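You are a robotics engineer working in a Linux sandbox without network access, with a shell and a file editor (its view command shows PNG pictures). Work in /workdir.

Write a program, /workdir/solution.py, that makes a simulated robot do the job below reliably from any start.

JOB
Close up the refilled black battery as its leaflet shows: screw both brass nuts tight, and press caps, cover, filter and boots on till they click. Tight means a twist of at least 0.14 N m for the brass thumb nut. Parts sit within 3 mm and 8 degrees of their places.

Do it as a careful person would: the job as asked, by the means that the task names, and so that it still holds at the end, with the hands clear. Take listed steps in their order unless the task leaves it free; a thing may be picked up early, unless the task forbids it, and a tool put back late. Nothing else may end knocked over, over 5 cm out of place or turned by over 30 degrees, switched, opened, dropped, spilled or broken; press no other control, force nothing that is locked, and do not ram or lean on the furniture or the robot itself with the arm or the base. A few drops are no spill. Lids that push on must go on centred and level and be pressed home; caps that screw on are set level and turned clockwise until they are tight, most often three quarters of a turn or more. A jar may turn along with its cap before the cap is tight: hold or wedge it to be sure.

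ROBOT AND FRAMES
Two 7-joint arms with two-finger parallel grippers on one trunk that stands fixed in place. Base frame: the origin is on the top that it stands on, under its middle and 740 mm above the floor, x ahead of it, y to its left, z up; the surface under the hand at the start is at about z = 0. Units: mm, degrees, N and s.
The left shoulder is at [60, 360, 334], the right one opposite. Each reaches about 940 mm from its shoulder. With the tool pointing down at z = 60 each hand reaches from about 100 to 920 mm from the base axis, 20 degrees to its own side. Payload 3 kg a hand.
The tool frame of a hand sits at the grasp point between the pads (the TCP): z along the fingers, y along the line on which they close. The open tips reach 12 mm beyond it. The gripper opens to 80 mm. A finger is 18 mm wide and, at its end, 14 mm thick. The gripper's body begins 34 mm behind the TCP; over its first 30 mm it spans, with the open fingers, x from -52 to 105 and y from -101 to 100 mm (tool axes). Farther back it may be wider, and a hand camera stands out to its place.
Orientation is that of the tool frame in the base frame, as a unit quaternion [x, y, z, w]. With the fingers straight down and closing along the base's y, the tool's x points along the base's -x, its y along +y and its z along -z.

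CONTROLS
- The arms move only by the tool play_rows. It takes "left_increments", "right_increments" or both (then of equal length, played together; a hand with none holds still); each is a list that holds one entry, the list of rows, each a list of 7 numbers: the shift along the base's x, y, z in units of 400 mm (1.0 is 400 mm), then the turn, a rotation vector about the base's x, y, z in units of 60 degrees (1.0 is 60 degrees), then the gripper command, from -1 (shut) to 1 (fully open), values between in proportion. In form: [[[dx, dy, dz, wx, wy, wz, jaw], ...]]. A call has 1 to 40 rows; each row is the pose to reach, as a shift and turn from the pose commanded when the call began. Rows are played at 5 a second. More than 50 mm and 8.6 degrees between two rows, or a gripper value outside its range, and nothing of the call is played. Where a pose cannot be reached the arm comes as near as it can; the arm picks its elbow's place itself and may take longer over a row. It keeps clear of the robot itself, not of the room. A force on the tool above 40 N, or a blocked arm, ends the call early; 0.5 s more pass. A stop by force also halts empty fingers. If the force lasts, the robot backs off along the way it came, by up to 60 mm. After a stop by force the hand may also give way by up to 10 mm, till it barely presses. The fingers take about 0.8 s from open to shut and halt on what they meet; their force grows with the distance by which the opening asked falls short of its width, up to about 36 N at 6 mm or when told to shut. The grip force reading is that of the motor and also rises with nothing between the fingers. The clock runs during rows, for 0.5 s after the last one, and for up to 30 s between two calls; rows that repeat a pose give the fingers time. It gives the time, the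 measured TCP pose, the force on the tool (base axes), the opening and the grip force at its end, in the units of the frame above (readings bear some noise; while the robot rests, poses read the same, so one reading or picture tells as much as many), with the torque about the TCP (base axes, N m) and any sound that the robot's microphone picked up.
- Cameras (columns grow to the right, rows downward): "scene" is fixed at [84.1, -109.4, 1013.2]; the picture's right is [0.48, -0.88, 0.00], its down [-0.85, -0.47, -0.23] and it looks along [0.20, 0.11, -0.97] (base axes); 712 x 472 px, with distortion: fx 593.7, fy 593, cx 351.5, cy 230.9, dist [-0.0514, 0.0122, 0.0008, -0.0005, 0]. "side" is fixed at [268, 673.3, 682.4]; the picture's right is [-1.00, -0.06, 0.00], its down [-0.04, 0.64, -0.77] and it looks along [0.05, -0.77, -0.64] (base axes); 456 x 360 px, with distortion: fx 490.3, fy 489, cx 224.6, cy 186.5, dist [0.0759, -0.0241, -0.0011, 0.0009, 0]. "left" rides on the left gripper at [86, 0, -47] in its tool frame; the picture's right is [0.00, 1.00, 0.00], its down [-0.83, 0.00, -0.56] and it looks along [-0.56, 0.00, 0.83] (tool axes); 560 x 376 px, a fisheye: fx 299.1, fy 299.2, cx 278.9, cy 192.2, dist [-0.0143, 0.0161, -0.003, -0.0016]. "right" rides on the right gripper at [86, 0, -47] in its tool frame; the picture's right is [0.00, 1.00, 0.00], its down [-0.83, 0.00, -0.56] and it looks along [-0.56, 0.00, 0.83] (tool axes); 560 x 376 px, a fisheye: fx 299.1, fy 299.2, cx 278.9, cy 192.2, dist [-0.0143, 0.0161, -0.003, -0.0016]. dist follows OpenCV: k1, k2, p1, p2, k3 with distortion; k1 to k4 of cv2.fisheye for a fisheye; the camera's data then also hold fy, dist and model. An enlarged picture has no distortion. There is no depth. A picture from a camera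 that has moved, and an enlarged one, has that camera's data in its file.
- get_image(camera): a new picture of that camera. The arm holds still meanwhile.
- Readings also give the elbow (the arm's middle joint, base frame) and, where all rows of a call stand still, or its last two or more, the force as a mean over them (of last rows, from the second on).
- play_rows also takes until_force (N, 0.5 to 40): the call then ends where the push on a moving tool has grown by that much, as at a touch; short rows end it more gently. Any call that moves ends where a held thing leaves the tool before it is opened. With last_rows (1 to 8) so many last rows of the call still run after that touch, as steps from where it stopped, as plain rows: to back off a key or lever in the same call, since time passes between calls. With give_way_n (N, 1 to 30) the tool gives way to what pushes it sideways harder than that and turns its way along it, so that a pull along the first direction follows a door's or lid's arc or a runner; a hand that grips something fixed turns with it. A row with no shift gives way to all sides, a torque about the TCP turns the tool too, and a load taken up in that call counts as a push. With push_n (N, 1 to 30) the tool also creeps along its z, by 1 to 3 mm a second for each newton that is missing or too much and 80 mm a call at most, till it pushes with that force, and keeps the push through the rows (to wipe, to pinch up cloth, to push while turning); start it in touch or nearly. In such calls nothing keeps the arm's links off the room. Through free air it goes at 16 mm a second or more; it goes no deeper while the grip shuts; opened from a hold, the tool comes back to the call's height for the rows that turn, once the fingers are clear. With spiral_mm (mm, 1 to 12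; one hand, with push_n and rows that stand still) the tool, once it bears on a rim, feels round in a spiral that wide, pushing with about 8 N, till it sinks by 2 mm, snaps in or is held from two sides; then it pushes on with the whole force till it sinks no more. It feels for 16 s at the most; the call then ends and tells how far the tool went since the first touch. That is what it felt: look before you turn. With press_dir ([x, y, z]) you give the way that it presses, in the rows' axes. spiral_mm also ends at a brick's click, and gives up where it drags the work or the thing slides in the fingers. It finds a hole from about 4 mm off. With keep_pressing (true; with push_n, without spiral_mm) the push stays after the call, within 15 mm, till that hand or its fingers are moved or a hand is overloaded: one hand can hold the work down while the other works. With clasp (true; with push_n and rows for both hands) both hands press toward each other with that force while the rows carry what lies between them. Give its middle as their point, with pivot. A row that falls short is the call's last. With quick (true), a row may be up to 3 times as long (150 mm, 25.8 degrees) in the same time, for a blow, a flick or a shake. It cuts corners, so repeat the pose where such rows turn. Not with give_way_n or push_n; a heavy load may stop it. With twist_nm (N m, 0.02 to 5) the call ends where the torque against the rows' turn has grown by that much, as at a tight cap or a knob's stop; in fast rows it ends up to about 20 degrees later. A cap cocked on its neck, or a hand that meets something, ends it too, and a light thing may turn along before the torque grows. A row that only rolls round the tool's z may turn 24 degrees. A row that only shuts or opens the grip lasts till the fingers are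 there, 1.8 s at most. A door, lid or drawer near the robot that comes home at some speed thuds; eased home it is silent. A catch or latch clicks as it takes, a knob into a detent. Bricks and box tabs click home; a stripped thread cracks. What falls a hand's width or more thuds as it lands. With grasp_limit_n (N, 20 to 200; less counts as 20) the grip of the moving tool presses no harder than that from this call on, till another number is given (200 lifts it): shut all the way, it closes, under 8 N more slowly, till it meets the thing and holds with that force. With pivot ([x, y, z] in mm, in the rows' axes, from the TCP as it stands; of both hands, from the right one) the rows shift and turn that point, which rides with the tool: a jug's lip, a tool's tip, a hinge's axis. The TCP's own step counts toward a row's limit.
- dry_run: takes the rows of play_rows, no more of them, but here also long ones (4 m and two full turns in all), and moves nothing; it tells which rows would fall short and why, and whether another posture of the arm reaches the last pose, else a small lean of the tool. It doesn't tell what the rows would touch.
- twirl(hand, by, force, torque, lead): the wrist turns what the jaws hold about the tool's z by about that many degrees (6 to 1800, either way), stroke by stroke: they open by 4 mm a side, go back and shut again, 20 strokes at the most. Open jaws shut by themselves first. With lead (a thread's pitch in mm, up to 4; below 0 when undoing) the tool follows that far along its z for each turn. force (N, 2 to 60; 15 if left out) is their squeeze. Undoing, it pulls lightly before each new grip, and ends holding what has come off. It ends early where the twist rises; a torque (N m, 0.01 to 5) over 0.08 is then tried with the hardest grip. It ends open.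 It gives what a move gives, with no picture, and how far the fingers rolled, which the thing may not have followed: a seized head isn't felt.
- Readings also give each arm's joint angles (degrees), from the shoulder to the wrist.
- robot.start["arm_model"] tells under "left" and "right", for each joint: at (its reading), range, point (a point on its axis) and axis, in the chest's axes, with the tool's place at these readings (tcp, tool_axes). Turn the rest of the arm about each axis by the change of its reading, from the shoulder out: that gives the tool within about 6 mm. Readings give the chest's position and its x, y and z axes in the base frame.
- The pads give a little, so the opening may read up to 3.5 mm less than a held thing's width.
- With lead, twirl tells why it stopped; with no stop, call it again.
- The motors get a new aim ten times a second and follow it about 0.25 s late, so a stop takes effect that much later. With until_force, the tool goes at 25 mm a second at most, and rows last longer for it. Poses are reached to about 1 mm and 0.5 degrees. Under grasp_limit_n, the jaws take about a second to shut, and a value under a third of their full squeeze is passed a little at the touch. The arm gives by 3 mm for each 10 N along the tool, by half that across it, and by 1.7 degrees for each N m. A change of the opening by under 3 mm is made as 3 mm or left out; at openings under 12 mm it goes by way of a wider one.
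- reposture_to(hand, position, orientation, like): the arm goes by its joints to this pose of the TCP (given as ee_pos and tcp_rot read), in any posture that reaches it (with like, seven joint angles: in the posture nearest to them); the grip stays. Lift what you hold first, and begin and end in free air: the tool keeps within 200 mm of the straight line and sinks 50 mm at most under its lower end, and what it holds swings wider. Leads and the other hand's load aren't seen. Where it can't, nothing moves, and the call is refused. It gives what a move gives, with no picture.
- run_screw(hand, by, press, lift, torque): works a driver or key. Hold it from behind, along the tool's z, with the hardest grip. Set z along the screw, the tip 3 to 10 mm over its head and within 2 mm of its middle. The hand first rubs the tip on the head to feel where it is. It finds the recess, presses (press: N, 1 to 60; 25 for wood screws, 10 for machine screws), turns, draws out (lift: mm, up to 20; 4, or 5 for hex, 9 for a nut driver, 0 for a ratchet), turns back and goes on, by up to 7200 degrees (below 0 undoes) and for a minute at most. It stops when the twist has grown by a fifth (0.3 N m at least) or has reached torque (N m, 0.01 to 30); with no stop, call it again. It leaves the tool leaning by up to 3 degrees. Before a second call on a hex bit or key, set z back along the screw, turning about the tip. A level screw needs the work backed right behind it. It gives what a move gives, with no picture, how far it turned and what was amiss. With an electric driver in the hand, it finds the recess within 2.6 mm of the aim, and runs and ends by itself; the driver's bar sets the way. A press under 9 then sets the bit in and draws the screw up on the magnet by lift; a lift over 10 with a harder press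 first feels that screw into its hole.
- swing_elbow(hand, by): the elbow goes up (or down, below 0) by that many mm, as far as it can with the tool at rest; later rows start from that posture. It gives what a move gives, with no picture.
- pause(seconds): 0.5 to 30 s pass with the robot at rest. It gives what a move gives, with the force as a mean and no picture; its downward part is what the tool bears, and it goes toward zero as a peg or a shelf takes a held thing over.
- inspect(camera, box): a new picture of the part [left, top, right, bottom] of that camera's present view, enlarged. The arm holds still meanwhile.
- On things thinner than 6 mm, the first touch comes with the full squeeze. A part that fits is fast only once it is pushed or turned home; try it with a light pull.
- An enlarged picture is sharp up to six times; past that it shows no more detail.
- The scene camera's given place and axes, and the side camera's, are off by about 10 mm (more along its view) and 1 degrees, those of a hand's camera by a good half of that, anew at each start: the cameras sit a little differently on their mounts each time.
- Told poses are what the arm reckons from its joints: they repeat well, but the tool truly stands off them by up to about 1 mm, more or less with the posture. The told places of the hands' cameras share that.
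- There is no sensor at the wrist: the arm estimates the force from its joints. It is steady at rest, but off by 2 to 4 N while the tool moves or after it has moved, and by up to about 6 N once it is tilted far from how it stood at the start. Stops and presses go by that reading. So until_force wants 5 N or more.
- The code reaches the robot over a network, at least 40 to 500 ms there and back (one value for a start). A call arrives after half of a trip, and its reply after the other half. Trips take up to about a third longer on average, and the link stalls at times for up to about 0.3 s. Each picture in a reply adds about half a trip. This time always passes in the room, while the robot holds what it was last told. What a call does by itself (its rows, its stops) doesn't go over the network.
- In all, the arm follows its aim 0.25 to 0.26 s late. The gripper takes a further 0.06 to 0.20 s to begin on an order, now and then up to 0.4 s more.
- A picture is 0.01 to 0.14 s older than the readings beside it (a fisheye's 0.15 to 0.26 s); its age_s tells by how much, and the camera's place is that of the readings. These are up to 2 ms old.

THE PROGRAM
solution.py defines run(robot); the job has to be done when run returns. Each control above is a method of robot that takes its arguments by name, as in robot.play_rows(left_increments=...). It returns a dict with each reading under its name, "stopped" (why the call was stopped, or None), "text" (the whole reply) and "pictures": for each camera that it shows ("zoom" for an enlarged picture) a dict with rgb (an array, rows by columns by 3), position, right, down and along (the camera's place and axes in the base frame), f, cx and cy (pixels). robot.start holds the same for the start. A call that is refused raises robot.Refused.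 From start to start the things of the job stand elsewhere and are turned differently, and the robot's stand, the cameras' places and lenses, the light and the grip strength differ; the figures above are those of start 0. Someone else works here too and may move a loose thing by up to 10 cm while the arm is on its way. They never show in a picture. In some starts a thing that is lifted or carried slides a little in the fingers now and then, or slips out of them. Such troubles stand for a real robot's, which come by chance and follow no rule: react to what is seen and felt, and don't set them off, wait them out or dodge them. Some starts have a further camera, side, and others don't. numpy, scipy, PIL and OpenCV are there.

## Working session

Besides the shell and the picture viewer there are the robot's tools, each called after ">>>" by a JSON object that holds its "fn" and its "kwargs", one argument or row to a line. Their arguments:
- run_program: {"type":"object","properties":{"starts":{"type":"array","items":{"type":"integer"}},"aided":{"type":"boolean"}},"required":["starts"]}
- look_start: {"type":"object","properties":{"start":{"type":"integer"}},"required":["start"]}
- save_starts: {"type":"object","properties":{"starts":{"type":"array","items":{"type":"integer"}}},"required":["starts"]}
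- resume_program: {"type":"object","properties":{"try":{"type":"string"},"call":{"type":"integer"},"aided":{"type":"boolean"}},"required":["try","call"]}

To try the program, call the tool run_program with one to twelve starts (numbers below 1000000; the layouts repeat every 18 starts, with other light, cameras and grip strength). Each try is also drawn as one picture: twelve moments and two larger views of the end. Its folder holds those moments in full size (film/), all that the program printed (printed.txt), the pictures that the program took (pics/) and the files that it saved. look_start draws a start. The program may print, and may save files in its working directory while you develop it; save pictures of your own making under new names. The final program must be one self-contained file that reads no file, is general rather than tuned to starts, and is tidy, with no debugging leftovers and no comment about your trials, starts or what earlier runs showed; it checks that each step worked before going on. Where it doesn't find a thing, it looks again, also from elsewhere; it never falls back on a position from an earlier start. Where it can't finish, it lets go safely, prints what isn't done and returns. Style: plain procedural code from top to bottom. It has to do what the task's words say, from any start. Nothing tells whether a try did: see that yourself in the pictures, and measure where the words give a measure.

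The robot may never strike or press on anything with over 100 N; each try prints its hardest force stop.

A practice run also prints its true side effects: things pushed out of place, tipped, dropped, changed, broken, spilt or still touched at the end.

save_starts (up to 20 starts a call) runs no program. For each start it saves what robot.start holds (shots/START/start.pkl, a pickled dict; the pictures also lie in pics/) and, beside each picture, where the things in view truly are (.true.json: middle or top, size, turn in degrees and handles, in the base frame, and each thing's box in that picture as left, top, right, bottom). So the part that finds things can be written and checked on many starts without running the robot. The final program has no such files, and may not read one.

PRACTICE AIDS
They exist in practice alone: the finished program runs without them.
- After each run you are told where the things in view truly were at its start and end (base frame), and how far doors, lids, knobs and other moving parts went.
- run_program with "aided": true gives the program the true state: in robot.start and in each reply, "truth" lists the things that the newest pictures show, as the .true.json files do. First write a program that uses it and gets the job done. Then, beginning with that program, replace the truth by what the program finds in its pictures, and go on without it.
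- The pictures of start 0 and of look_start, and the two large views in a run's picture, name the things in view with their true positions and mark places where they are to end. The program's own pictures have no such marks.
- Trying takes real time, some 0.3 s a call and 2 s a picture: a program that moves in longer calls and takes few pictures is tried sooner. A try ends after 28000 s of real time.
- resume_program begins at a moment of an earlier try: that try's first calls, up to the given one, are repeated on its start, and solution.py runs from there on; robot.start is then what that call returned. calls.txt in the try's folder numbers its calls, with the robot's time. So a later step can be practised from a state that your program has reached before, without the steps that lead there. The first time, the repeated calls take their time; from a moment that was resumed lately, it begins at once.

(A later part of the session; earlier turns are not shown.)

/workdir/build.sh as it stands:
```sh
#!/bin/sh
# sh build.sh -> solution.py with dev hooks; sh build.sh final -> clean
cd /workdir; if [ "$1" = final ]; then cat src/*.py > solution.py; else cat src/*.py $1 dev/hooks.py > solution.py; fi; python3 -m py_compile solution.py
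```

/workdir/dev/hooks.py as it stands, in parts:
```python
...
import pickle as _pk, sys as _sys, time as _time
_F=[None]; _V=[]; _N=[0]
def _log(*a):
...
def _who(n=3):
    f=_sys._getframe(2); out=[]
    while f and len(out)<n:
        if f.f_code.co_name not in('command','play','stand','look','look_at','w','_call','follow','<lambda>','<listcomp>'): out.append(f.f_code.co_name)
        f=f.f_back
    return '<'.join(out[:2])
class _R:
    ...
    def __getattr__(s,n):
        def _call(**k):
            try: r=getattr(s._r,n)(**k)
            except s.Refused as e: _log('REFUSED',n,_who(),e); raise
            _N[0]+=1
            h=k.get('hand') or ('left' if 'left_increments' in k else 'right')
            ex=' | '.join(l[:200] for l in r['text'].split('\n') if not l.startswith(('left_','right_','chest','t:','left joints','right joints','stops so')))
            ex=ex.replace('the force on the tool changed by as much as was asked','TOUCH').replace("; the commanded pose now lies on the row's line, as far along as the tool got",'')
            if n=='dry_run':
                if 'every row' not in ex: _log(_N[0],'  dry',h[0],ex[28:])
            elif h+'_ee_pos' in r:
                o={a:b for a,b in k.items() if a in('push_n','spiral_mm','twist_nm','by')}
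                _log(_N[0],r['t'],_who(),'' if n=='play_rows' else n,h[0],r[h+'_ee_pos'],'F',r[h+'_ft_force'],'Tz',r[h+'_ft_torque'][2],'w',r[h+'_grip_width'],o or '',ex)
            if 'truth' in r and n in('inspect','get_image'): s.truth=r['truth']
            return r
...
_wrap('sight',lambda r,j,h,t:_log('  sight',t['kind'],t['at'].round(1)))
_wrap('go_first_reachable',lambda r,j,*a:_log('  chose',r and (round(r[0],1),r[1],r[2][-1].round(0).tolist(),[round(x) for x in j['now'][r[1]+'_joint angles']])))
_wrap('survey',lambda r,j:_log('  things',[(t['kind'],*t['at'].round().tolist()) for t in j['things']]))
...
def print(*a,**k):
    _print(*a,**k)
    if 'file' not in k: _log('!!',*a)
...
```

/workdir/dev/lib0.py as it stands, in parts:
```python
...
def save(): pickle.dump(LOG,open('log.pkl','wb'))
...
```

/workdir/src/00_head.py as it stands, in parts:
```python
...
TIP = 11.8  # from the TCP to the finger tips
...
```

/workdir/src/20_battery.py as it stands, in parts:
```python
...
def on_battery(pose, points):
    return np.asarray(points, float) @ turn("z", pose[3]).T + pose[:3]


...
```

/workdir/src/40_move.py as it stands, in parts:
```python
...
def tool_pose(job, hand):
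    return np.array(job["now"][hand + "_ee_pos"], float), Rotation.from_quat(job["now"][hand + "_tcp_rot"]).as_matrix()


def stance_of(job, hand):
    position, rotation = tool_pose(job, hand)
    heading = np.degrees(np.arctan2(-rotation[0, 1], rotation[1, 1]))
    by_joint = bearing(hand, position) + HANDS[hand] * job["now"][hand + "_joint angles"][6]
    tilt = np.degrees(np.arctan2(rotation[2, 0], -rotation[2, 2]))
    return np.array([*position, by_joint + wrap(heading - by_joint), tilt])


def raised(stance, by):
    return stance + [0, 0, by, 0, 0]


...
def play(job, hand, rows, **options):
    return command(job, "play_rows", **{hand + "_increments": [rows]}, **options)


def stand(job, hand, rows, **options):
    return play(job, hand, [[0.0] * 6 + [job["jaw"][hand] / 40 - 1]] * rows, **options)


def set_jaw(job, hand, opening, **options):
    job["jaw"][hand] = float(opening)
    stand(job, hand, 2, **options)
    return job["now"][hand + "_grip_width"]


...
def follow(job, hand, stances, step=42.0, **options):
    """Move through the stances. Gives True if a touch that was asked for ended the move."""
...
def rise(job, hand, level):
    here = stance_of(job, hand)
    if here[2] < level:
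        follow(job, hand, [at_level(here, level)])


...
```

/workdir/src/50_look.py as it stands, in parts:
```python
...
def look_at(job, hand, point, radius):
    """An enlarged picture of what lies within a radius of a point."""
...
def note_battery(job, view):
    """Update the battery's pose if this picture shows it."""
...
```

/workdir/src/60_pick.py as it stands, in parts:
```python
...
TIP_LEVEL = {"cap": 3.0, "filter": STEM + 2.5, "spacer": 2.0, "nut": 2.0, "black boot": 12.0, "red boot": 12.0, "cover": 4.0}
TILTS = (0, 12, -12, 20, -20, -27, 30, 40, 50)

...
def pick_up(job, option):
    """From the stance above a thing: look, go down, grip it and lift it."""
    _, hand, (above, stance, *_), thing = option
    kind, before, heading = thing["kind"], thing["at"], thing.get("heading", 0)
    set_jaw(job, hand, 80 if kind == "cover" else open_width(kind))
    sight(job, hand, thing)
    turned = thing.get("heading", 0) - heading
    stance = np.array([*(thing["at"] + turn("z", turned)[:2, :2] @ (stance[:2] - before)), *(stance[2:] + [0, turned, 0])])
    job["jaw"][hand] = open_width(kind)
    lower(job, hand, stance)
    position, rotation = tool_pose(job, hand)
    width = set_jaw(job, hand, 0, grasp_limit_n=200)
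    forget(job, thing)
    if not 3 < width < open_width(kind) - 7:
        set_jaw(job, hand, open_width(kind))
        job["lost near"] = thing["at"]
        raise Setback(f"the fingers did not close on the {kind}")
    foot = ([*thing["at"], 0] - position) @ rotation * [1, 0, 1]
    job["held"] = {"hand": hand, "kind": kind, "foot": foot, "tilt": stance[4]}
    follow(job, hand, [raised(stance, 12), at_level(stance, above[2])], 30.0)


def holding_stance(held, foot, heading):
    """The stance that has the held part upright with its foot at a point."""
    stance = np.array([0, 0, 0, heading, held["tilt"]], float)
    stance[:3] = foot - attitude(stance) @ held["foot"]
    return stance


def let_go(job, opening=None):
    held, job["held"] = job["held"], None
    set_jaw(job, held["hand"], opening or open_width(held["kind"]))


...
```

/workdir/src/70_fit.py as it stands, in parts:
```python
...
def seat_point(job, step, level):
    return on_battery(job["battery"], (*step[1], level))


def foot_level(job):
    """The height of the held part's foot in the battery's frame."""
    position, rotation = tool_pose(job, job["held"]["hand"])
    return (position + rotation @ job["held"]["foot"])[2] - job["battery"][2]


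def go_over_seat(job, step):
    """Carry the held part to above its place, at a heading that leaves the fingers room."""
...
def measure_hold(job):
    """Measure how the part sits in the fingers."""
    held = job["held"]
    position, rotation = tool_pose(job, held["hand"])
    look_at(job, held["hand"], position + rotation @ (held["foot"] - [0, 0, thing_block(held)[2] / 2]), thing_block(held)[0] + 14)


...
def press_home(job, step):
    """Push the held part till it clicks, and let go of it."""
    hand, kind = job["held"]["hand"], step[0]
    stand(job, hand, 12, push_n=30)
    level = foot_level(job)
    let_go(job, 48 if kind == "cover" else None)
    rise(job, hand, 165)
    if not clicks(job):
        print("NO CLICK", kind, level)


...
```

View /workdir/pics/m.png

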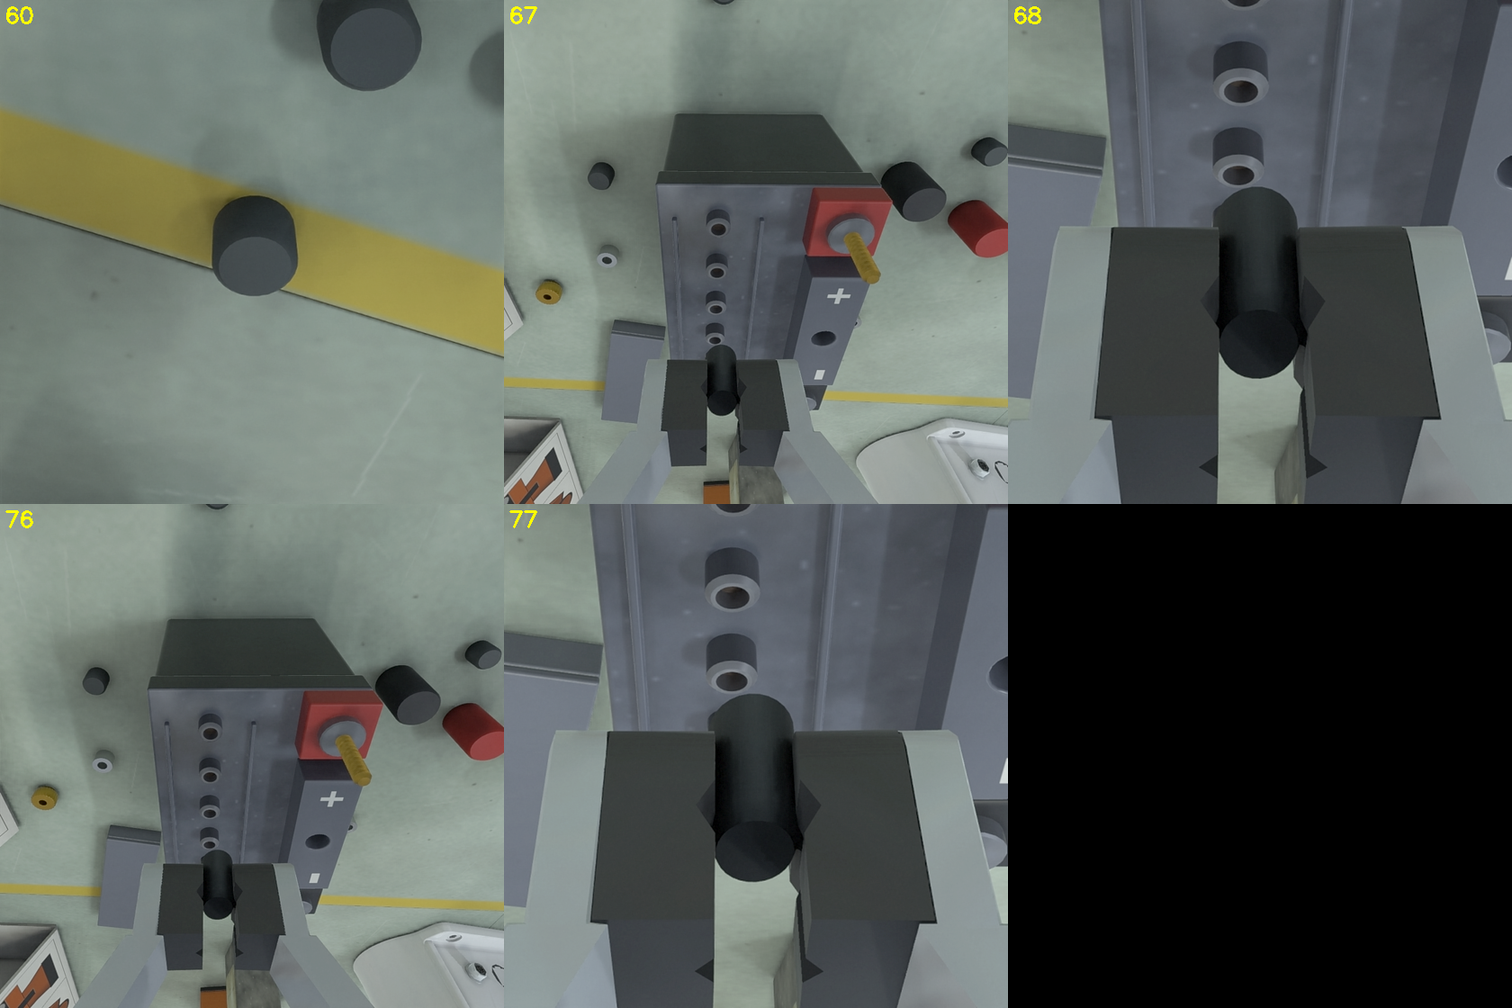

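```bash
cd /workdir && python3 - <<'E'
p='src/60_pick.py'; s=open(p).read()
s=s.replace('TILTS = (','SOFT_GRIP = {"cap": 12.3, "black boot": 23.0, "red boot": 23.0}  # openings that leave rubber parts round\nTILTS = (')
s=s.replace("width = set_jaw(job, hand, 0, grasp_limit_n=200)","width = set_jaw(job, hand, SOFT_GRIP.get(kind, 0))")
open(p,'w').write(s)
p='src/70_fit.py'; s=open(p).read()
s=s.replace("    stand(job, hand, 12, push_n=30)\n","    set_jaw(job, hand, 0)\n    stand(job, hand, 12, push_n=30)\n")
open(p,'w').write(s)
p='dev/hooks.py'; s=open(p).read()
s=s.replace("'w',r[h+'_grip_width'],","'w',r[h+'_grip_width'],r[h+'_grip_force'],")
s=s.replace("_F=[None]","np.set_printoptions(suppress=True,precision=2,linewidth=200,legacy='1.25')\n_F=[None]")
s=s.replace("'go_first_reachable',lambda","'go_first_reachable',lambda").replace("'<listcomp>')","'<listcomp>','go_first_reachable','set_jaw','rise','fit_part','do_step','run')")
open(p,'w').write(s)
E
grep -n -B6 -A3 "40 N" runs/009_start14/trace.txt | cut -c1-220 | head -24; sh build.sh
```

```text
140-167 403.0 bring_in<fit_part  r [282.1, 37.3, 112.6] F [0.3, 0.3, -2.6] Tz 0.09 w 7.8  
141-169 405.9 go_first_reachable<go_over_seat  r [280.4, 40.9, 156.4] F [1.5, 0.2, -0.6] Tz -0.07 w 7.8  
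142-  chose (np.float64(0.5), 'right', [282.0, 41.0, 96.0, 89.0, 0.0], [19, 4, 41, 145, -5, 33, -25])
143-  battery [299.57 -18.26   0.33 268.98] 0.95 247
144-172 409.3 bring_in<fit_part  r [282.3, 41.5, 115.9] F [1.2, 0.3, -0.8] Tz 0.01 w 7.8  
145-173 411.1 bring_in<fit_part  r [282.1, 41.0, 105.8] F [0.9, 0.4, 0.3] Tz -0.01 w 7.8  
146:174 413.0 bring_in<fit_part  r [281.9, 40.5, 101.3] F [0.1, -0.6, 1.9] Tz 0.0 w 7.8  stopped in row 5 (right hand): the force on the tool passed its limit at 40 N (the readings are from after the stop); the commanded
147-175 430.6 bring_in<fit_part  r [282.1, 38.0, 101.3] F [5.2, 0.5, 5.6] Tz 0.0 w 7.8 {'push_n': 8, 'spiral_mm': 3} the right tool went since the first touch: [0.2, -2.8, 0.1]
148-176 432.3 bring_in<fit_part  r [278.5, 39.6, 112.5] F [-0.5, -0.1, -1.0] Tz -0.01 w 7.8  
149-!! cap: the cap does not go onto its place
```

>>> {"fn": "run_program", "kwargs": {
  "starts": [6,14],
  "aided": true
}}

```text
start 6: the program ran to its end; ended at 717 s after 530 calls; force stops 7, the hardest at 85 N; side effects: none; picture: runs/010_start6/film.png
truly, at the start (base frame, mm): refilled battery middle [323.0, 9.0, 58.0], turned 94.0 degrees; terminal spacer middle [220.0, 103.0, 5.0], turned -75.0 degrees; terminal spacer middle [414.0, 48.0, 5.0], turned -156.0 degrees; rubber valve cap middle [185.0, -53.0, 6.0], turned -152.0 degrees; rubber valve cap middle [258.0, 188.0, 6.0], turned -165.0 degrees; rubber valve cap middle [414.0, -19.0, 6.0], turned -170.0 degrees; rubber valve cap middle [349.0, -125.0, 6.0], turned 113.0 degrees; rubber valve cap middle [260.0, 229.0, 6.0], turned -25.0 degrees; rubber valve cap middle [226.0, 184.0, 6.0], turned 84.0 degrees; long valve cover middle [405.0, 200.0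, 7.0], turned -98.0 degrees; white vent filter middle [146.0, -130.0, 9.0], turned -132.0 degrees; brass thumb nut middle [462.0, 88.0, 6.0], turned -145.0 degrees; brass thumb nut middle [235.0, -168.0, 6.0], turned 104.0 degrees; red terminal boot middle [171.0, -4.0, 15.0], turned 0.0 degrees; black terminal boot middle [226.0, -28.0, 15.0], turned 165.0 degrees; leaflet middle [609.0, -69.0, 133.0], turned -84.0 degrees
truly, at the end (base frame, mm): refilled battery middle [320.0, 4.0, 58.0], turned 92.0 degrees; terminal spacer middle [220.0, 103.0, 5.0], turned -75.0 degrees; terminal spacer middle [414.0, 48.0, 5.0], turned -156.0 degrees; rubber valve cap middle [339.0, 17.0, 87.0], turned -120.0 degrees; rubber valve cap middle [339.0, -7.0, 87.0], turned 139.0 degrees; rubber valve cap middle [337.0, 63.0, 87.0], turned -153.0 degrees; rubber valve cap middle [337.0, 40.0, 87.0], turned 113.0 degrees; rubber valve cap middle [341.0, -54.0, 87.0], turned -44.0 degrees; rubber valve cap middle [340.0, -30.0, 87.0], turned -12.0 degrees; long valve cover middle [401.0, 248.0, 7.0], turned 45.0 degrees; white vent filter middle [146.0, -130.0, 9.0], turned -132.0 degrees; brass thumb nut middle [462.0, 88.0, 6.0], turned -145.0 degrees; brass thumb nut middle [235.0, -168.0, 6.0], turned 104.0 degrees; red terminal boot middle [171.0, -4.0, 15.0], turned 0.0 degrees; black terminal boot middle [226.0, -28.0, 15.0], turned 165.0 degrees; lantern handle middle [278.0, 510.0, 147.0], turned -78.0 degrees
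NO CLICK cap 81.19709837913302
NO CLICK cap 80.42373973263169
NO CLICK cap 80.17234708757579
NO CLICK cap 81.5160497159716
NO CLICK cap 81.86152506008538
NO CLICK cap 81.03583408939845
cover: the battery is not to be seen
cover: the battery is not to be seen
cover: the battery is not to be seen
cover: the cover is no longer where it was seen
Not done: cover, filter, spacer, spacer, nut, nut, black boot, red boot

start 14: the program ran to its end; ended at 1160 s after 564 calls; force stops 6, the hardest at 124 N; side effects: none; picture: runs/010_start14/film.png
truly, at the start (base frame, mm): refilled battery middle [298.0, -20.0, 58.0], turned -90.0 degrees; terminal spacer middle [219.0, 86.0, 5.0], turned 131.0 degrees; terminal spacer middle [399.0, -194.0, 5.0], turned -58.0 degrees; rubber valve cap middle [269.0, 164.0, 6.0], turned 148.0 degrees; rubber valve cap middle [236.0, 239.0, 6.0], turned -2.0 degrees; rubber valve cap middle [408.0, 25.0, 6.0], turned 53.0 degrees; rubber valve cap middle [218.0, 131.0, 6.0], turned -122.0 degrees; rubber valve cap middle [249.0, -143.0, 6.0], turned -48.0 degrees; rubber valve cap middle [435.0, 171.0, 6.0], turned 19.0 degrees; long valve cover middle [365.0, 205.0, 7.0], turned 77.0 degrees; white vent filter middle [168.0, -90.0, 9.0], turned 133.0 degrees; brass thumb nut middle [385.0, 99.0, 6.0], turned -145.0 degrees; brass thumb nut middle [189.0, -175.0, 6.0], turned 137.0 degrees; red terminal boot middle [295.0, -180.0, 15.0], turned 78.0 degrees; black terminal boot middle [418.0, -137.0, 15.0], turned -4.0 degrees; leaflet middle [602.0, -21.0, 133.0], turned -89.0 degrees
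truly, at the end (base frame, mm): refilled battery middle [299.0, -17.0, 58.0], turned -91.0 degrees; terminal spacer middle [327.0, -79.0, 99.0], turned 130.0 degrees; terminal spacer middle [330.0, 43.0, 99.0], turned -50.0 degrees; rubber valve cap middle [280.0, -5.0, 87.0], turned 95.0 degrees; rubber valve cap middle [281.0, 18.0, 87.0], turned -22.0 degrees; rubber valve cap middle [279.0, -52.0, 87.0], turned -44.0 degrees; rubber valve cap middle [164.0, 117.0, 6.0], turned -125.0 degrees; rubber valve cap middle [278.0, -76.0, 87.0], turned 11.0 degrees; rubber valve cap middle [279.0, -28.0, 87.0], turned 88.0 degrees; long valve cover middle [280.0, -17.0, 89.0], turned 88.0 degrees; white vent filter middle [330.0, -18.0, 95.0], turned 130.0 degrees; brass thumb nut middle [330.0, 43.0, 112.0], turned -88.0 degrees; brass thumb nut middle [327.0, -79.0, 109.0], turned -60.0 degrees; red terminal boot middle [295.0, -180.0, 15.0], turned 78.0 degrees; black terminal boot middle [327.0, -79.0, 105.0], turned 86.0 degrees; lantern handle middle [278.0, 510.0, 147.0], turned -78.0 degrees
NO CLICK cap 81.56986143228984
NO CLICK cap 81.33644310794034
NO CLICK cap 80.710490252961
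NO CLICK cap 81.29136050184214
NO CLICK cap 81.15915222983399
NO CLICK cap 81.00538329173402
cover: the cover is no longer where it was seen
black boot: the arm fell short of its aim
black boot: no black boot is to be seen
black boot: no black boot is to be seen
black boot: no black boot is to be seen
Not done: black boot, red boot
```

```bash
cd /workdir && cat > tr.sh <<'E'
#!/bin/sh
# tr.sh run from to
awk -v a=${2:-0} -v b=${3:-99999} '{if ($1 ~ /^[0-9]+$/) n=$1; if (n>=a && n<=b) print}' runs/$1*/trace.txt | sed -e 's/ (the readings are from after the stop); the commanded pose is now the measured one//' -e 's/ (right hand)//;s/ (left hand)//;s/the force on the tool passed its limit at 40 N/LIMIT/;s/stopped in row/row/;s/, /,/g' | cut -c1-${4:-170}
E
chmod +x tr.sh; ./tr.sh 010_start14 58 118; grep -n "40 N" runs/010_start*/trace.txt | cut -c1-140; grep -o "hardest at [0-9]* N" runs/010_start14/calls.txt | uniq -c; head -3 runs/010_start14/calls.txt
```

```text
59 91.9 fetch<<module>  r [216.7,131.7,94.3] F [1.5,0.9,0.4] Tz 0.1 w 80.0 0.1  
  chose (0.2,'right',[217.0,131.0,15.0,80.0,0.0],[48,21,22,134,-16,28,4])
60 93.8 pick_up<fetch  r [216.6,131.7,94.3] F [1.5,0.8,0.6] Tz 0.11 w 22.9 0.0  
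  sight cap [217.9 131.3]
62 98.7 lower<pick_up  r [218.0,131.1,24.8] F [-0.4,-0.5,1.5] Tz 0.13 w 22.9 0.0  
63 100.6 lower<pick_up  r [217.7,131.5,14.5] F [-0.3,-0.7,0.2] Tz -0.09 w 22.9 0.1  
64 102.2 pick_up<fetch  r [217.9,131.5,14.5] F [-0.6,-0.9,1.4] Tz -0.05 w 11.9 0.1  
65 104.2 pick_up<fetch  r [218.4,130.9,94.6] F [-0.9,1.3,-1.6] Tz -0.05 w 11.9 0.0  
67 107.2 go_over_seat<bring_in  r [279.1,38.9,155.4] F [0.2,0.4,1.7] Tz 0.11 w 11.9 0.1  
  chose (0.6,'right',[279.0,38.0,96.0,90.0,0.0],[35,3,26,146,-2,32,-27])
  battery [297.98 -20.05  -0.37 269.94] 0.96 246
70 110.6 bring_in<<module>  r [278.7,39.0,114.7] F [0.8,-0.3,1.8] Tz 0.04 w 11.9 0.0  
71 112.4 bring_in<<module>  r [278.7,38.6,105.5] F [-0.2,0.5,2.3] Tz 0.1 w 11.9 0.1  
72 114.6 bring_in<<module>  r [279.8,38.7,97.6] F [0.6,0.3,-0.2] Tz 0.02 w 11.9 0.0  
73 116.0 bring_in<<module>  r [279.6,39.0,95.9] F [1.0,-0.1,-1.3] Tz 0.01 w 11.9 0.1  
74 118.0 press_home<<module>  r [279.1,39.3,95.8] F [-0.3,0.6,2.1] Tz -0.07 w 9.3 33.1  
75 121.3 press_home<<module>  r [279.3,39.4,95.7] F [-5.1,-9.4,30.1] Tz -0.01 w 9.3 32.5 {'push_n': 30} 
76 123.2 let_go<press_home  r [279.3,39.2,95.7] F [1.0,0.9,1.8] Tz -0.02 w 23.2 0.5  
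77 124.9 press_home<<module>  r [279.1,39.1,154.6] F [1.3,0.2,-1.1] Tz -0.05 w 23.2 0.1  
!! NO CLICK cap 81.56986143228984
== STEP cap True []
80 129.8 fetch<<module>  r [233.8,240.3,95.0] F [-0.4,-0.4,-0.6] Tz 0.07 w 23.2 0.0  
  chose (0.1,'right',[234.0,240.0,15.0,110.0,0.0],[50,35,25,110,-23,40,-22])
81 131.3 pick_up<fetch  r [233.9,240.2,95.1] F [-0.4,-0.4,-0.7] Tz 0.07 w 23.2 0.1  
  sight cap [235.9 239. ]
83 136.2 lower<pick_up  r [235.8,239.2,23.8] F [0.1,0.7,0.3] Tz 0.01 w 23.2 0.0  
84 138.1 lower<pick_up  r [236.3,238.7,14.4] F [-1.2,-1.1,1.6] Tz -0.03 w 23.2 0.1  
85 139.7 pick_up<fetch  r [236.0,238.9,14.7] F [-0.9,-1.4,0.0] Tz -0.06 w 12.8 2.4  
86 141.6 pick_up<fetch  r [236.1,238.9,94.9] F [1.3,-0.6,-1.6] Tz 0.04 w 12.8 2.2  
88 145.6 go_over_seat<bring_in  r [279.1,14.9,155.3] F [-0.1,1.9,-1.2] Tz 0.07 w 12.8 3.2  
  chose (0.9,'right',[279.0,15.0,96.0,90.0,0.0],[31,-1,29,150,0,30,-31])
  battery [298.05 -19.95   0.07 270.  ] 0.94 263
91 149.2 bring_in<<module>  r [279.3,15.0,115.5] F [0.2,-1.2,0.6] Tz -0.04 w 13.6 4.6  
92 151.2 bring_in<<module>  r [279.3,15.3,106.2] F [1.9,0.9,1.6] Tz 0.01 w 13.9 6.1  
93 153.5 bring_in<<module>  r [279.6,15.0,97.6] F [0.9,-0.1,1.2] Tz 0.01 w 13.9 6.2  
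94 155.0 bring_in<<module>  r [279.0,14.8,96.0] F [1.9,1.7,2.3] Tz -0.04 w 13.9 5.6  
95 156.6 press_home<<module>  r [279.0,14.8,95.9] F [1.1,0.5,2.2] Tz -0.04 w 13.3 31.1  
96 158.2 press_home<<module>  r [279.4,15.0,95.8] F [0.5,0.8,1.0] Tz -0.14 w 13.3 30.2 {'push_n': 30} row 4: LIMIT
97 159.7 let_go<press_home  r [279.2,14.9,95.7] F [0.3,0.9,-0.1] Tz -0.14 w 23.2 0.1  
98 161.3 press_home<<module>  r [279.2,15.4,164.9] F [-0.3,-1.3,0.1] Tz -0.01 w 23.2 0.0  
!! NO CLICK cap 81.33644310794034
== STEP cap True []
101 166.2 fetch<<module>  r [267.0,164.2,94.4] F [0.5,0.6,-0.6] Tz -0.03 w 23.2 0.1  
  chose (0.2,'right',[267.0,164.0,15.0,140.0,0.0],[38,28,30,123,-25,34,-55])
102 167.6 pick_up<fetch  r [267.2,164.1,94.6] F [0.6,0.6,-0.5] Tz -0.03 w 23.2 0.0  
  sight cap [269.  164.2]
104 172.4 lower<pick_up  r [269.2,164.0,23.8] F [0.0,-1.0,0.1] Tz -0.01 w 23.2 0.0  
105 174.3 lower<pick_up  r [269.0,164.4,15.0] F [0.8,0.0,1.0] Tz 0.0 w 23.2 0.0  
106 175.9 pick_up<fetch  r [269.1,164.4,15.1] F [0.7,-0.1,1.2] Tz 0.01 w 12.8 2.3  
107 177.9 pick_up<fetch  r [268.7,164.2,94.3] F [1.3,0.0,-2.3] Tz -0.01 w 12.8 2.3  
109 181.8 go_over_seat<bring_in  r [279.9,-8.3,156.6] F [1.3,0.9,0.1] Tz 0.04 w 12.8 2.4  
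  chose (1.3,'right',[279.0,-8.0,97.0,90.0,0.0],[26,-4,32,153,4,30,-35])
  battery [297.93 -20.15  -0.01 270.01] 0.96 268
112 185.6 bring_in<<module>  r [278.3,-7.9,116.8] F [0.4,-1.1,-1.5] Tz 0.07 w 12.8 2.8  
113 187.3 bring_in<<module>  r [278.9,-8.8,105.5] F [0.2,-1.4,1.3] Tz 0.0 w 12.8 1.9  
114 189.5 bring_in<<module>  r [279.5,-8.3,99.3] F [-0.1,0.0,1.8] Tz -0.03 w 13.9 5.6  
115 191.1 bring_in<<module>  r [279.5,-8.6,95.9] F [-1.1,-1.0,1.5] Tz -0.06 w 13.9 5.7  
116 192.6 press_home<<module>  r [279.4,-8.6,95.9] F [1.0,-1.0,0.6] Tz -0.11 w 13.3 30.2  
117 194.0 press_home<<module>  r [279.3,-8.4,95.7] F [0.1,-0.7,0.7] Tz -0.16 w 13.3 30.4 {'push_n': 30} row 3: the force on the tool passed its limit at 89 N
118 195.6 let_go<press_home  r [279.3,-8.4,95.7] F [0.6,-0.1,-0.6] Tz -0.13 w 23.2 0.0  
runs/010_start14/trace.txt:74:96 158.2 press_home<<module>  r [279.4, 15.0, 95.8] F [0.5, 0.8, 1.0] Tz -0.14 w 13.3 30.2 {'push_n': 30} stop
runs/010_start6/trace.txt:186:211 296.4 press_home<<module>  l [336.5, 62.6, 96.3] F [-4.9, 2.0, 3.4] Tz -0.05 w 13.3 43.7 {'push_n': 30} st
1 0.3 s get_image
2 0.9 s get_image
3 2.9 s play_rows
```

```bash
cd /workdir && for r in 010_start6 010_start14; do ./tr.sh $r 0 9999 250 | grep -E "LIMIT|passed its|push_n|heard|STEP|!!" | grep -v "NO CLICK\|STEP cap" | sed 's/<<module>//'; done
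```

```text
72 88.7 bring_in  r [345.8,-48.6,95.4] F [0.2,-0.5,1.9] Tz 0.04 w 13.6 14.1 {'push_n': 8,'spiral_mm': 3} the right tool went since the first touch: [-1.1,-1.5,-4.7] | row 5: the force on the tool passed its limit at 41 N
75 92.1 press_home  r [347.1,-47.3,95.4] F [0.7,-0.6,0.6] Tz -0.02 w 13.3 43.9 {'push_n': 30} row 4: the force on the tool passed its limit at 45 N
96 121.7 press_home  r [345.8,-23.1,96.0] F [-0.6,-1.4,4.7] Tz 0.11 w 13.3 43.6 {'push_n': 30} row 4: the force on the tool passed its limit at 55 N
115 158.1 bring_in  r [338.6,-7.4,95.2] F [9.7,0.6,9.4] Tz 0.29 w 13.8 9.8 {'push_n': 8,'spiral_mm': 3} the right tool went since the first touch: [-5.6,-7.4,-0.7]
118 161.5 press_home  r [338.6,-7.1,95.6] F [2.0,-0.4,1.1] Tz 0.02 w 13.1 44.1 {'push_n': 30} row 3: the force on the tool passed its limit at 58 N
147 200.8 press_home  r [338.5,16.6,96.8] F [0.9,-1.2,1.3] Tz 0.06 w 13.6 41.0 {'push_n': 30} row 3: the force on the tool passed its limit at 85 N
168 229.0 press_home  r [337.9,40.3,96.5] F [-0.1,-0.3,0.4] Tz -0.03 w 13.3 44.3 {'push_n': 30} row 4: the force on the tool passed its limit at 64 N
211 296.4 press_home  l [336.5,62.6,96.3] F [-4.9,2.0,3.4] Tz -0.05 w 13.3 43.7 {'push_n': 30} row 3: LIMIT
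!! cover: the battery is not to be seen
!! cover: the battery is not to be seen
!! cover: the battery is not to be seen
!! cover: the cover is no longer where it was seen
== STEP cover False []
!! Not done: cover,filter,spacer,spacer,nut,nut,black boot,red boot
75 121.3 press_home  r [279.3,39.4,95.7] F [-5.1,-9.4,30.1] Tz -0.01 w 9.3 32.5 {'push_n': 30} 
96 158.2 press_home  r [279.4,15.0,95.8] F [0.5,0.8,1.0] Tz -0.14 w 13.3 30.2 {'push_n': 30} row 4: LIMIT
117 194.0 press_home  r [279.3,-8.4,95.7] F [0.1,-0.7,0.7] Tz -0.16 w 13.3 30.4 {'push_n': 30} row 3: the force on the tool passed its limit at 89 N
138 230.9 press_home  r [279.7,-30.5,95.8] F [0.5,1.6,-0.9] Tz 0.11 w 13.3 30.9 {'push_n': 30} row 3: the force on the tool passed its limit at 84 N
157 271.8 bring_in  r [273.2,-57.1,95.5] F [-1.0,3.3,0.4] Tz -0.03 w 13.9 9.5 {'push_n': 8,'spiral_mm': 3} the right tool went since the first touch: [-6.6,-3.3,-4.2] | row 5: it sank and bears again,or is held from two sides; the commanded 
160 276.7 press_home  r [277.2,-56.3,95.6] F [0.9,0.7,0.7] Tz 0.04 w 13.6 32.8 {'push_n': 30} row 2: the force on the tool passed its limit at 81 N
179 309.9 bring_in  r [278.4,-75.4,95.7] F [1.5,-0.8,1.1] Tz -0.03 w 13.9 7.4 {'push_n': 8,'spiral_mm': 3} row 5: the force on the tool passed its limit at 124 N
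182 314.5 press_home  r [278.3,-75.7,95.3] F [0.1,0.6,0.8] Tz -0.02 w 13.3 32.7 {'push_n': 30} row 2: the force on the tool passed its limit at 64 N
!! cover: the cover is no longer where it was seen
215 378.8 press_home  l [278.9,-17.2,96.4] F [-4.6,8.3,30.0] Tz 0.11 w 43.2 33.0 {'push_n': 30} heard: snap
216 380.7 let_go<press_home  l [279.0,-17.4,95.9] F [0.3,0.0,-1.1] Tz 0.09 w 48.4 0.0  heard: pop
== STEP cover True ['snap','pop']
236 417.7 press_home  l [331.4,-18.7,106.6] F [-9.5,10.6,31.1] Tz 0.09 w 14.8 33.1 {'push_n': 30} heard: snap
== STEP filter True ['snap']
== STEP spacer True []
== STEP spacer True []
== STEP nut True []
== STEP nut True []
341 794.4 press_home  l [327.2,-78.3,113.9] F [-5.3,8.1,29.7] Tz 0.07 w 24.4 32.5 {'push_n': 30} heard: snap
!! black boot: the arm fell short of its aim
!! black boot: no black boot is to be seen
!! black boot: no black boot is to be seen
!! black boot: no black boot is to be seen
== STEP black boot False ['snap']
!! Not done: black boot,red boot
```

```bash
cd /workdir && cat > dev/x1.py <<'E'

TIP_LEVEL["cap"]=5.8
STEPS=STEPS[:4]
def raw(job,hand,d,n=1,hold=1,**k):
    d=np.array(d,float); j=job['jaw'][hand]/40-1
    return play(job,hand,[[*(d*min(1,(i+1)/n)/400),0,0,0,j] for i in range(n+hold)],**k)
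def bring_in(job, step):
    held, (kind, _, home, mouth) = job["held"], step
    hand = held["hand"]
    go_over_seat(job, step)
    note_battery(job, look_at(job, hand, (seat_point(job, step, 90) + on_battery(job["battery"], (0, 0, 90))) / 2, 100))
    heading = stance_of(job, hand)[3]
    aim=lambda level:[holding_stance(held, seat_point(job, step, level), heading)]
    if not job['fitted']:
        p0=tool_pose(job,hand)[0]; c=np.zeros(3); out=[]
        for d in [(0,0,0)]*3+[(0,0,-3)]*6+[(.3,0,0)]*6+[(-.3,0,0)]*6+[(0,.3,0)]*6+[(0,-.3,0)]*6+[(0,0,4),(0,0,-4)]*4:
            raw(job,hand,d,2); c+=d; out.append(np.r_[c,tool_pose(job,hand)[0]-p0-c])
        np.save('pos.npy',out)
    follow(job, hand, aim(mouth + 14), 12.0)
    follow(job, hand, aim(mouth + 4), 4.0, until_force=8)
    measure_hold(job)
    print('aim',aim(home)[0])
    raw(job,hand,(0,0,-8),8,until_force=14)
    raw(job,hand,(0,0,home+.5-foot_level(job)),4,until_force=8)
def press_home(job,step):
    hand=job['held']['hand']; i=len(job['fitted']); top=holding_stance(job['held'],seat_point(job,step,80),stance_of(job,hand)[3]); top[2]=92+TIP
    if i%2==0: set_jaw(job,hand,0)
    else:
        let_go(job); follow(job,hand,[raised(top,8)]); set_jaw(job,hand,0); follow(job,hand,[raised(top,0)],2.0,until_force=8)
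    if i<2:
        for k in range(10): raw(job,hand,(0,0,-1))
    else: raw(job,hand,(0,0,-14),14,until_force=30)
    job['held']=None; set_jaw(job,hand,23); rise(job,hand,150)
E
sh build.sh dev/x1.py
```

```text
(no output)
```

>>> {"fn": "run_program", "kwargs": {
  "starts": [6,12],
  "aided": true
}}

```text
start 6: the program ran to its end; ended at 298 s after 228 calls; force stops 0; side effects: none; picture: runs/011_start6/film.png
truly, at the start (base frame, mm): refilled battery middle [323.0, 9.0, 58.0], turned 94.0 degrees; terminal spacer middle [220.0, 103.0, 5.0], turned -75.0 degrees; terminal spacer middle [414.0, 48.0, 5.0], turned -156.0 degrees; rubber valve cap middle [185.0, -53.0, 6.0], turned -152.0 degrees; rubber valve cap middle [258.0, 188.0, 6.0], turned -165.0 degrees; rubber valve cap middle [414.0, -19.0, 6.0], turned -170.0 degrees; rubber valve cap middle [349.0, -125.0, 6.0], turned 113.0 degrees; rubber valve cap middle [260.0, 229.0, 6.0], turned -25.0 degrees; rubber valve cap middle [226.0, 184.0, 6.0], turned 84.0 degrees; long valve cover middle [405.0, 200.0, 7.0], turned -98.0 degrees; white vent filter middle [146.0, -130.0, 9.0], turned -132.0 degrees; brass thumb nut middle [462.0, 88.0, 6.0], turned -145.0 degrees; brass thumb nut middle [235.0, -168.0, 6.0], turned 104.0 degrees; red terminal boot middle [171.0, -4.0, 15.0], turned 0.0 degrees; black terminal boot middle [226.0, -28.0, 15.0], turned 165.0 degrees; leaflet middle [609.0, -69.0, 133.0], turned -84.0 degrees
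truly, at the end (base frame, mm): refilled battery middle [323.0, 9.0, 58.0], turned 94.0 degrees; terminal spacer middle [220.0, 103.0, 5.0], turned -75.0 degrees; terminal spacer middle [414.0, 48.0, 5.0], turned -156.0 degrees; rubber valve cap middle [343.0, -1.0, 86.0], turned -120.0 degrees; rubber valve cap middle [346.0, -48.0, 86.0], turned -108.0 degrees; rubber valve cap middle [430.0, -173.0, 6.0], turned -165.0 degrees; rubber valve cap middle [341.0, 22.0, 86.0], turned 126.0 degrees; rubber valve cap middle [260.0, 229.0, 6.0], turned -25.0 degrees; rubber valve cap middle [344.0, -25.0, 86.0], turned 85.0 degrees; long valve cover middle [405.0, 200.0, 7.0], turned -98.0 degrees; white vent filter middle [146.0, -130.0, 9.0], turned -132.0 degrees; brass thumb nut middle [462.0, 88.0, 6.0], turned -145.0 degrees; brass thumb nut middle [235.0, -168.0, 6.0], turned 104.0 degrees; red terminal boot middle [171.0, -4.0, 15.0], turned 0.0 degrees; black terminal boot middle [226.0, -28.0, 15.0], turned 165.0 degrees; lantern handle middle [278.0, 510.0, 147.0], turned -78.0 degrees
aim [345.97 -47.5   97.33  93.97   0.  ]
aim [344.2  -25.18  96.96  93.73   0.  ]
aim [342.63  -1.74  98.24  93.73   0.  ]
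aim [341.37  21.8   97.83  93.24   0.  ]
The battery is closed up.

start 12: the program ran to its end; ended at 344 s after 232 calls; force stops 0; side effects: none; picture: runs/011_start12/film.png
truly, at the start (base frame, mm): refilled battery middle [296.0, -20.0, 58.0], turned -92.0 degrees; terminal spacer middle [218.0, 36.0, 5.0], turned -63.0 degrees; terminal spacer middle [244.0, -139.0, 5.0], turned -81.0 degrees; rubber valve cap middle [371.0, 47.0, 6.0], turned 111.0 degrees; rubber valve cap middle [464.0, -15.0, 6.0], turned 165.0 degrees; rubber valve cap middle [214.0, -55.0, 6.0], turned -36.0 degrees; rubber valve cap middle [445.0, 79.0, 6.0], turned -21.0 degrees; rubber valve cap middle [311.0, 268.0, 6.0], turned -144.0 degrees; rubber valve cap middle [213.0, 261.0, 6.0], turned -29.0 degrees; long valve cover middle [294.0, 168.0, 7.0], turned -135.0 degrees; white vent filter middle [446.0, -203.0, 9.0], turned 153.0 degrees; brass thumb nut middle [372.0, -10.0, 6.0], turned -65.0 degrees; brass thumb nut middle [426.0, -22.0, 6.0], turned 35.0 degrees; red terminal boot middle [412.0, 162.0, 15.0], turned 41.0 degrees; black terminal boot middle [182.0, 139.0, 15.0], turned 38.0 degrees; leaflet middle [600.0, -103.0, 133.0], turned -94.0 degrees
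truly, at the end (base frame, mm): refilled battery middle [296.0, -20.0, 58.0], turned -92.0 degrees; terminal spacer middle [218.0, 36.0, 5.0], turned -63.0 degrees; terminal spacer middle [244.0, -139.0, 5.0], turned -81.0 degrees; rubber valve cap middle [371.0, 47.0, 6.0], turned 111.0 degrees; rubber valve cap middle [278.0, 16.0, 86.0], turned -125.0 degrees; rubber valve cap middle [160.0, -153.0, 6.0], turned -145.0 degrees; rubber valve cap middle [278.0, 39.0, 86.0], turned 75.0 degrees; rubber valve cap middle [277.0, -8.0, 86.0], turned -135.0 degrees; rubber valve cap middle [277.0, -31.0, 86.0], turned 38.0 degrees; long valve cover middle [294.0, 168.0, 7.0], turned -135.0 degrees; white vent filter middle [446.0, -203.0, 9.0], turned 153.0 degrees; brass thumb nut middle [372.0, -10.0, 6.0], turned -65.0 degrees; brass thumb nut middle [426.0, -22.0, 6.0], turned 35.0 degrees; red terminal boot middle [412.0, 162.0, 15.0], turned 41.0 degrees; black terminal boot middle [182.0, 139.0, 15.0], turned 38.0 degrees; lantern handle middle [278.0, 510.0, 147.0], turned -78.0 degrees
aim [279.07  38.86  97.68  88.38   0.  ]
aim [278.08  15.45  98.04  88.22   0.  ]
aim [277.56  -8.38  97.2   88.38   0.  ]
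aim [276.73 -31.45  97.56  88.05   0.  ]
The battery is closed up.
```

```bash
cd /workdir; python3 -c "
import numpy as np
a=np.load('runs/011_start6/pos.npy');b=np.load('runs/011_start12/pos.npy')
for x,y in zip(a,b): print(*x[:3].round(1),'|',*x[3:].round(1),'|',*y[3:].round(1))
"; ./tr.sh 011_start6 108 | grep -E "raw|aim|press_home" | sed 's/Tz [-0-9.]* //;s/<<module>//' | cut -d' ' -f1,3-
```

```text
0.0 0.0 0.0 | -0.1 0.2 -0.1 | 0.2 -0.1 0.0
0.0 0.0 0.0 | -0.1 0.1 -0.1 | 0.2 -0.1 0.0
0.0 0.0 0.0 | -0.1 0.1 -0.1 | 0.1 -0.1 0.0
0.0 0.0 -3.0 | 0.9 0.3 -0.5 | 0.0 -0.1 0.6
0.0 0.0 -6.0 | 0.5 0.6 -0.5 | 0.2 0.1 -0.5
0.0 0.0 -9.0 | 0.4 0.7 -0.5 | 0.4 0.3 0.1
0.0 0.0 -12.0 | 0.3 0.6 -0.2 | 0.2 0.1 0.2
0.0 0.0 -15.0 | 0.4 0.6 -0.2 | 0.2 0.1 -0.2
0.0 0.0 -18.0 | 0.5 0.3 -0.6 | 0.4 0.3 0.2
0.3 0.0 -18.0 | 0.2 0.3 -0.5 | 0.1 0.3 0.2
0.6 0.0 -18.0 | 0.7 0.2 -0.7 | -0.2 0.3 0.2
0.9 0.0 -18.0 | 0.3 0.2 -0.8 | -0.5 0.3 0.2
1.2 0.0 -18.0 | -0.0 0.2 -0.8 | -0.8 0.3 0.2
1.5 0.0 -18.0 | -0.3 0.2 -0.8 | -0.4 0.7 0.1
1.8 0.0 -18.0 | 0.6 0.2 -0.7 | -0.1 -0.3 0.3
1.5 0.0 -18.0 | 0.9 0.2 -0.7 | 0.1 -0.3 0.3
1.2 0.0 -18.0 | -0.0 0.4 -0.5 | 0.4 -0.3 0.3
0.9 0.0 -18.0 | 0.3 0.4 -0.5 | -0.5 0.3 0.3
0.6 0.0 -18.0 | 0.6 0.4 -0.5 | -0.2 0.3 0.3
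0.3 0.0 -18.0 | 0.0 0.1 -0.6 | 0.1 0.3 0.3
-0.0 0.0 -18.0 | 0.3 0.1 -0.6 | 0.4 0.3 0.3
-0.0 0.3 -18.0 | 0.4 -0.2 -0.6 | 0.4 0.0 0.3
-0.0 0.6 -18.0 | 0.3 0.8 -0.7 | -0.3 0.3 0.2
-0.0 0.9 -18.0 | 0.3 0.4 -0.7 | -0.2 0.0 0.2
-0.0 1.2 -18.0 | 0.3 0.1 -0.7 | -0.2 -0.3 0.2
-0.0 1.5 -18.0 | 0.3 -0.2 -0.7 | -0.2 -0.6 0.2
-0.0 1.8 -18.0 | 0.2 0.4 -0.5 | -0.6 0.3 0.2
-0.0 1.5 -18.0 | 0.2 0.7 -0.5 | -0.6 0.6 0.2
-0.0 1.2 -18.0 | 0.5 0.1 -0.7 | -0.2 -0.1 0.2
-0.0 0.9 -18.0 | 0.4 0.5 -0.7 | -0.2 0.2 0.1
-0.0 0.6 -18.0 | 0.4 0.8 -0.7 | -0.2 0.5 0.1
-0.0 0.3 -18.0 | 0.4 -0.2 -0.8 | -0.2 0.8 0.1
-0.0 -0.0 -18.0 | 0.4 0.2 -0.8 | 0.2 0.2 0.2
-0.0 -0.0 -14.0 | 0.4 0.3 -0.4 | 0.2 0.4 -0.5
-0.0 -0.0 -18.0 | 0.5 0.3 -0.4 | 0.1 0.3 0.0
-0.0 -0.0 -14.0 | 0.5 0.2 -0.5 | 0.2 0.2 -0.4
-0.0 -0.0 -18.0 | 0.6 0.4 -0.1 | 0.1 0.2 0.0
-0.0 -0.0 -14.0 | 0.4 0.3 -0.6 | 0.1 0.5 -0.4
-0.0 -0.0 -18.0 | 0.5 0.4 -0.2 | 0.0 0.5 -0.2
-0.0 -0.0 -14.0 | 0.4 0.4 -0.7 | -0.1 0.4 -0.7
-0.0 -0.0 -18.0 | 0.4 0.4 -0.4 | 0.0 0.2 -0.3
108 raw<bring_in  r [346.7,-47.4,144.7] F [0.7,-0.1,-0.4] w 11.5 6.3  
109 raw<bring_in  r [346.7,-47.4,141.0] F [0.5,-0.4,0.6] w 11.5 6.2  
!! [345.97 -47.5   97.33  93.97   0.  ]
113 raw<bring_in  r [346.2,-47.7,100.1] F [0.8,0.5,0.5] w 13.8 11.3  
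114 raw<bring_in  r [346.3,-47.7,98.5] F [1.2,0.2,2.4] w 13.8 10.7  
115 press_home  r [346.4,-47.6,98.5] F [0.8,-0.1,3.0] w 13.1 44.2  
116 raw<press_home  r [346.5,-47.5,98.3] F [0.4,-0.8,5.4] w 13.1 44.1  
117 raw<press_home  r [346.5,-47.5,98.3] F [0.4,-0.6,5.6] w 13.1 44.0  
118 raw<press_home  r [346.5,-47.4,98.2] F [-0.4,-2.0,8.6] w 13.1 44.1  
119 raw<press_home  r [346.0,-47.6,97.3] F [-1.7,-3.1,9.7] w 13.1 44.2  heard: snap
120 raw<press_home  r [345.9,-47.4,97.2] F [-2.1,-3.4,13.0] w 13.1 44.1  
121 raw<press_home  r [345.9,-47.5,97.0] F [-2.4,-4.7,16.1] w 13.1 43.5  
122 raw<press_home  r [345.9,-47.6,97.0] F [-3.1,-5.1,18.7] w 13.1 44.2  
123 raw<press_home  r [345.9,-47.6,96.9] F [-3.5,-5.9,21.6] w 13.1 43.9  
124 raw<press_home  r [345.9,-47.6,96.9] F [-4.3,-6.7,24.8] w 13.1 44.0  
125 raw<press_home  r [345.9,-47.6,96.9] F [-5.1,-7.5,27.8] w 13.1 44.2  
126 press_home  r [345.5,-47.9,97.0] F [1.0,-0.1,0.8] w 23.0 0.1  
127 press_home  r [346.0,-47.0,140.9] F [1.1,-0.3,0.5] w 23.0 0.0  
!! [344.2  -25.18  96.96  93.73   0.  ]
143 raw<bring_in  r [344.3,-25.3,100.4] F [-0.1,-1.0,0.2] w 13.8 6.8  
144 raw<bring_in  r [344.3,-25.5,98.0] F [1.0,-0.5,0.9] w 13.8 8.3  
145 let_go<press_home  r [344.2,-25.6,98.0] F [0.7,-0.3,0.6] w 23.0 0.0  
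146 press_home  r [344.0,-25.2,111.2] F [0.6,0.0,-0.2] w 23.0 0.0  
147 press_home  r [344.0,-25.1,111.2] F [0.7,-0.2,-0.4] w 0.0 34.6  
148 press_home  r [344.5,-25.1,104.5] F [1.0,0.2,1.9] w 0.0 33.8  
149 raw<press_home  r [344.6,-25.0,104.5] F [0.7,0.1,3.2] w 0.0 34.8  
150 raw<press_home  r [344.7,-24.9,104.4] F [0.2,-0.5,6.0] w 0.0 34.1  
151 raw<press_home  r [344.7,-24.8,104.3] F [-1.1,-1.9,8.9] w 0.0 33.8  
152 raw<press_home  r [344.7,-24.8,104.2] F [-1.9,-2.9,12.0] w 0.0 34.0  
153 raw<press_home  r [344.7,-24.7,104.1] F [-2.4,-3.8,14.8] w 0.0 34.0  
154 raw<press_home  r [344.6,-25.1,103.2] F [-2.1,-3.7,14.9] w 0.0 34.0  heard: snap
155 raw<press_home  r [344.6,-25.2,103.1] F [-2.7,-5.0,18.3] w 0.0 34.1  
156 raw<press_home  r [344.6,-25.2,103.1] F [-3.3,-5.6,20.9] w 0.0 34.2  
157 raw<press_home  r [344.7,-25.2,103.1] F [-4.1,-6.4,23.9] w 0.0 33.8  
158 raw<press_home  r [344.7,-25.3,103.1] F [-4.8,-7.5,26.9] w 0.0 33.9  
159 press_home  r [344.6,-25.4,103.0] F [1.7,-1.0,0.9] w 23.0 0.1  
160 press_home  r [344.5,-25.3,141.5] F [1.8,0.3,-0.1] w 23.0 0.0  
!! [342.63  -1.74  98.24  93.73   0.  ]
176 raw<bring_in  r [343.1,-1.7,101.4] F [0.9,-0.6,0.9] w 13.8 7.5  
177 raw<bring_in  r [342.9,-1.5,98.9] F [0.8,1.3,2.3] w 13.8 8.6  
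178 press_home  r [342.8,-1.7,99.0] F [0.8,1.3,0.9] w 13.1 42.2  
179 raw<press_home  r [342.5,-1.7,97.5] F [1.1,-0.5,1.9] w 13.1 42.0  heard: snap | row 11: TOUCH
180 press_home  r [342.5,-1.7,97.5] F [1.4,0.2,0.9] w 23.2 0.0  
181 press_home  r [342.9,-1.6,150.0] F [0.7,0.6,0.2] w 23.2 0.1  
!! [341.37  21.8   97.83  93.24   0.  ]
216 raw<bring_in  r [341.5,21.6,101.2] F [-2.2,0.0,0.8] w 13.8 9.1  
217 raw<bring_in  r [341.8,21.8,98.8] F [-3.3,-0.6,3.2] w 13.8 8.9  
218 let_go<press_home  r [341.7,21.6,98.9] F [0.8,-0.2,0.6] w 23.0 0.0  
219 press_home  r [341.9,22.3,110.7] F [0.9,0.0,-0.5] w 23.0 0.0  
220 press_home  r [341.9,22.4,110.7] F [1.3,0.2,-0.5] w 0.0 34.1  
221 press_home  r [341.7,21.7,104.5] F [1.1,-0.8,1.8] w 0.0 33.9  row 5: TOUCH
222 raw<press_home  r [342.1,22.0,103.3] F [-1.3,-2.5,9.3] w 0.0 34.3  heard: snap | row 13: TOUCH
223 press_home  r [342.0,21.7,102.9] F [1.0,0.0,0.9] w 23.0 0.0  
224 press_home  r [341.8,21.8,150.2] F [1.6,0.2,-0.5] w 23.0 0.0  
```

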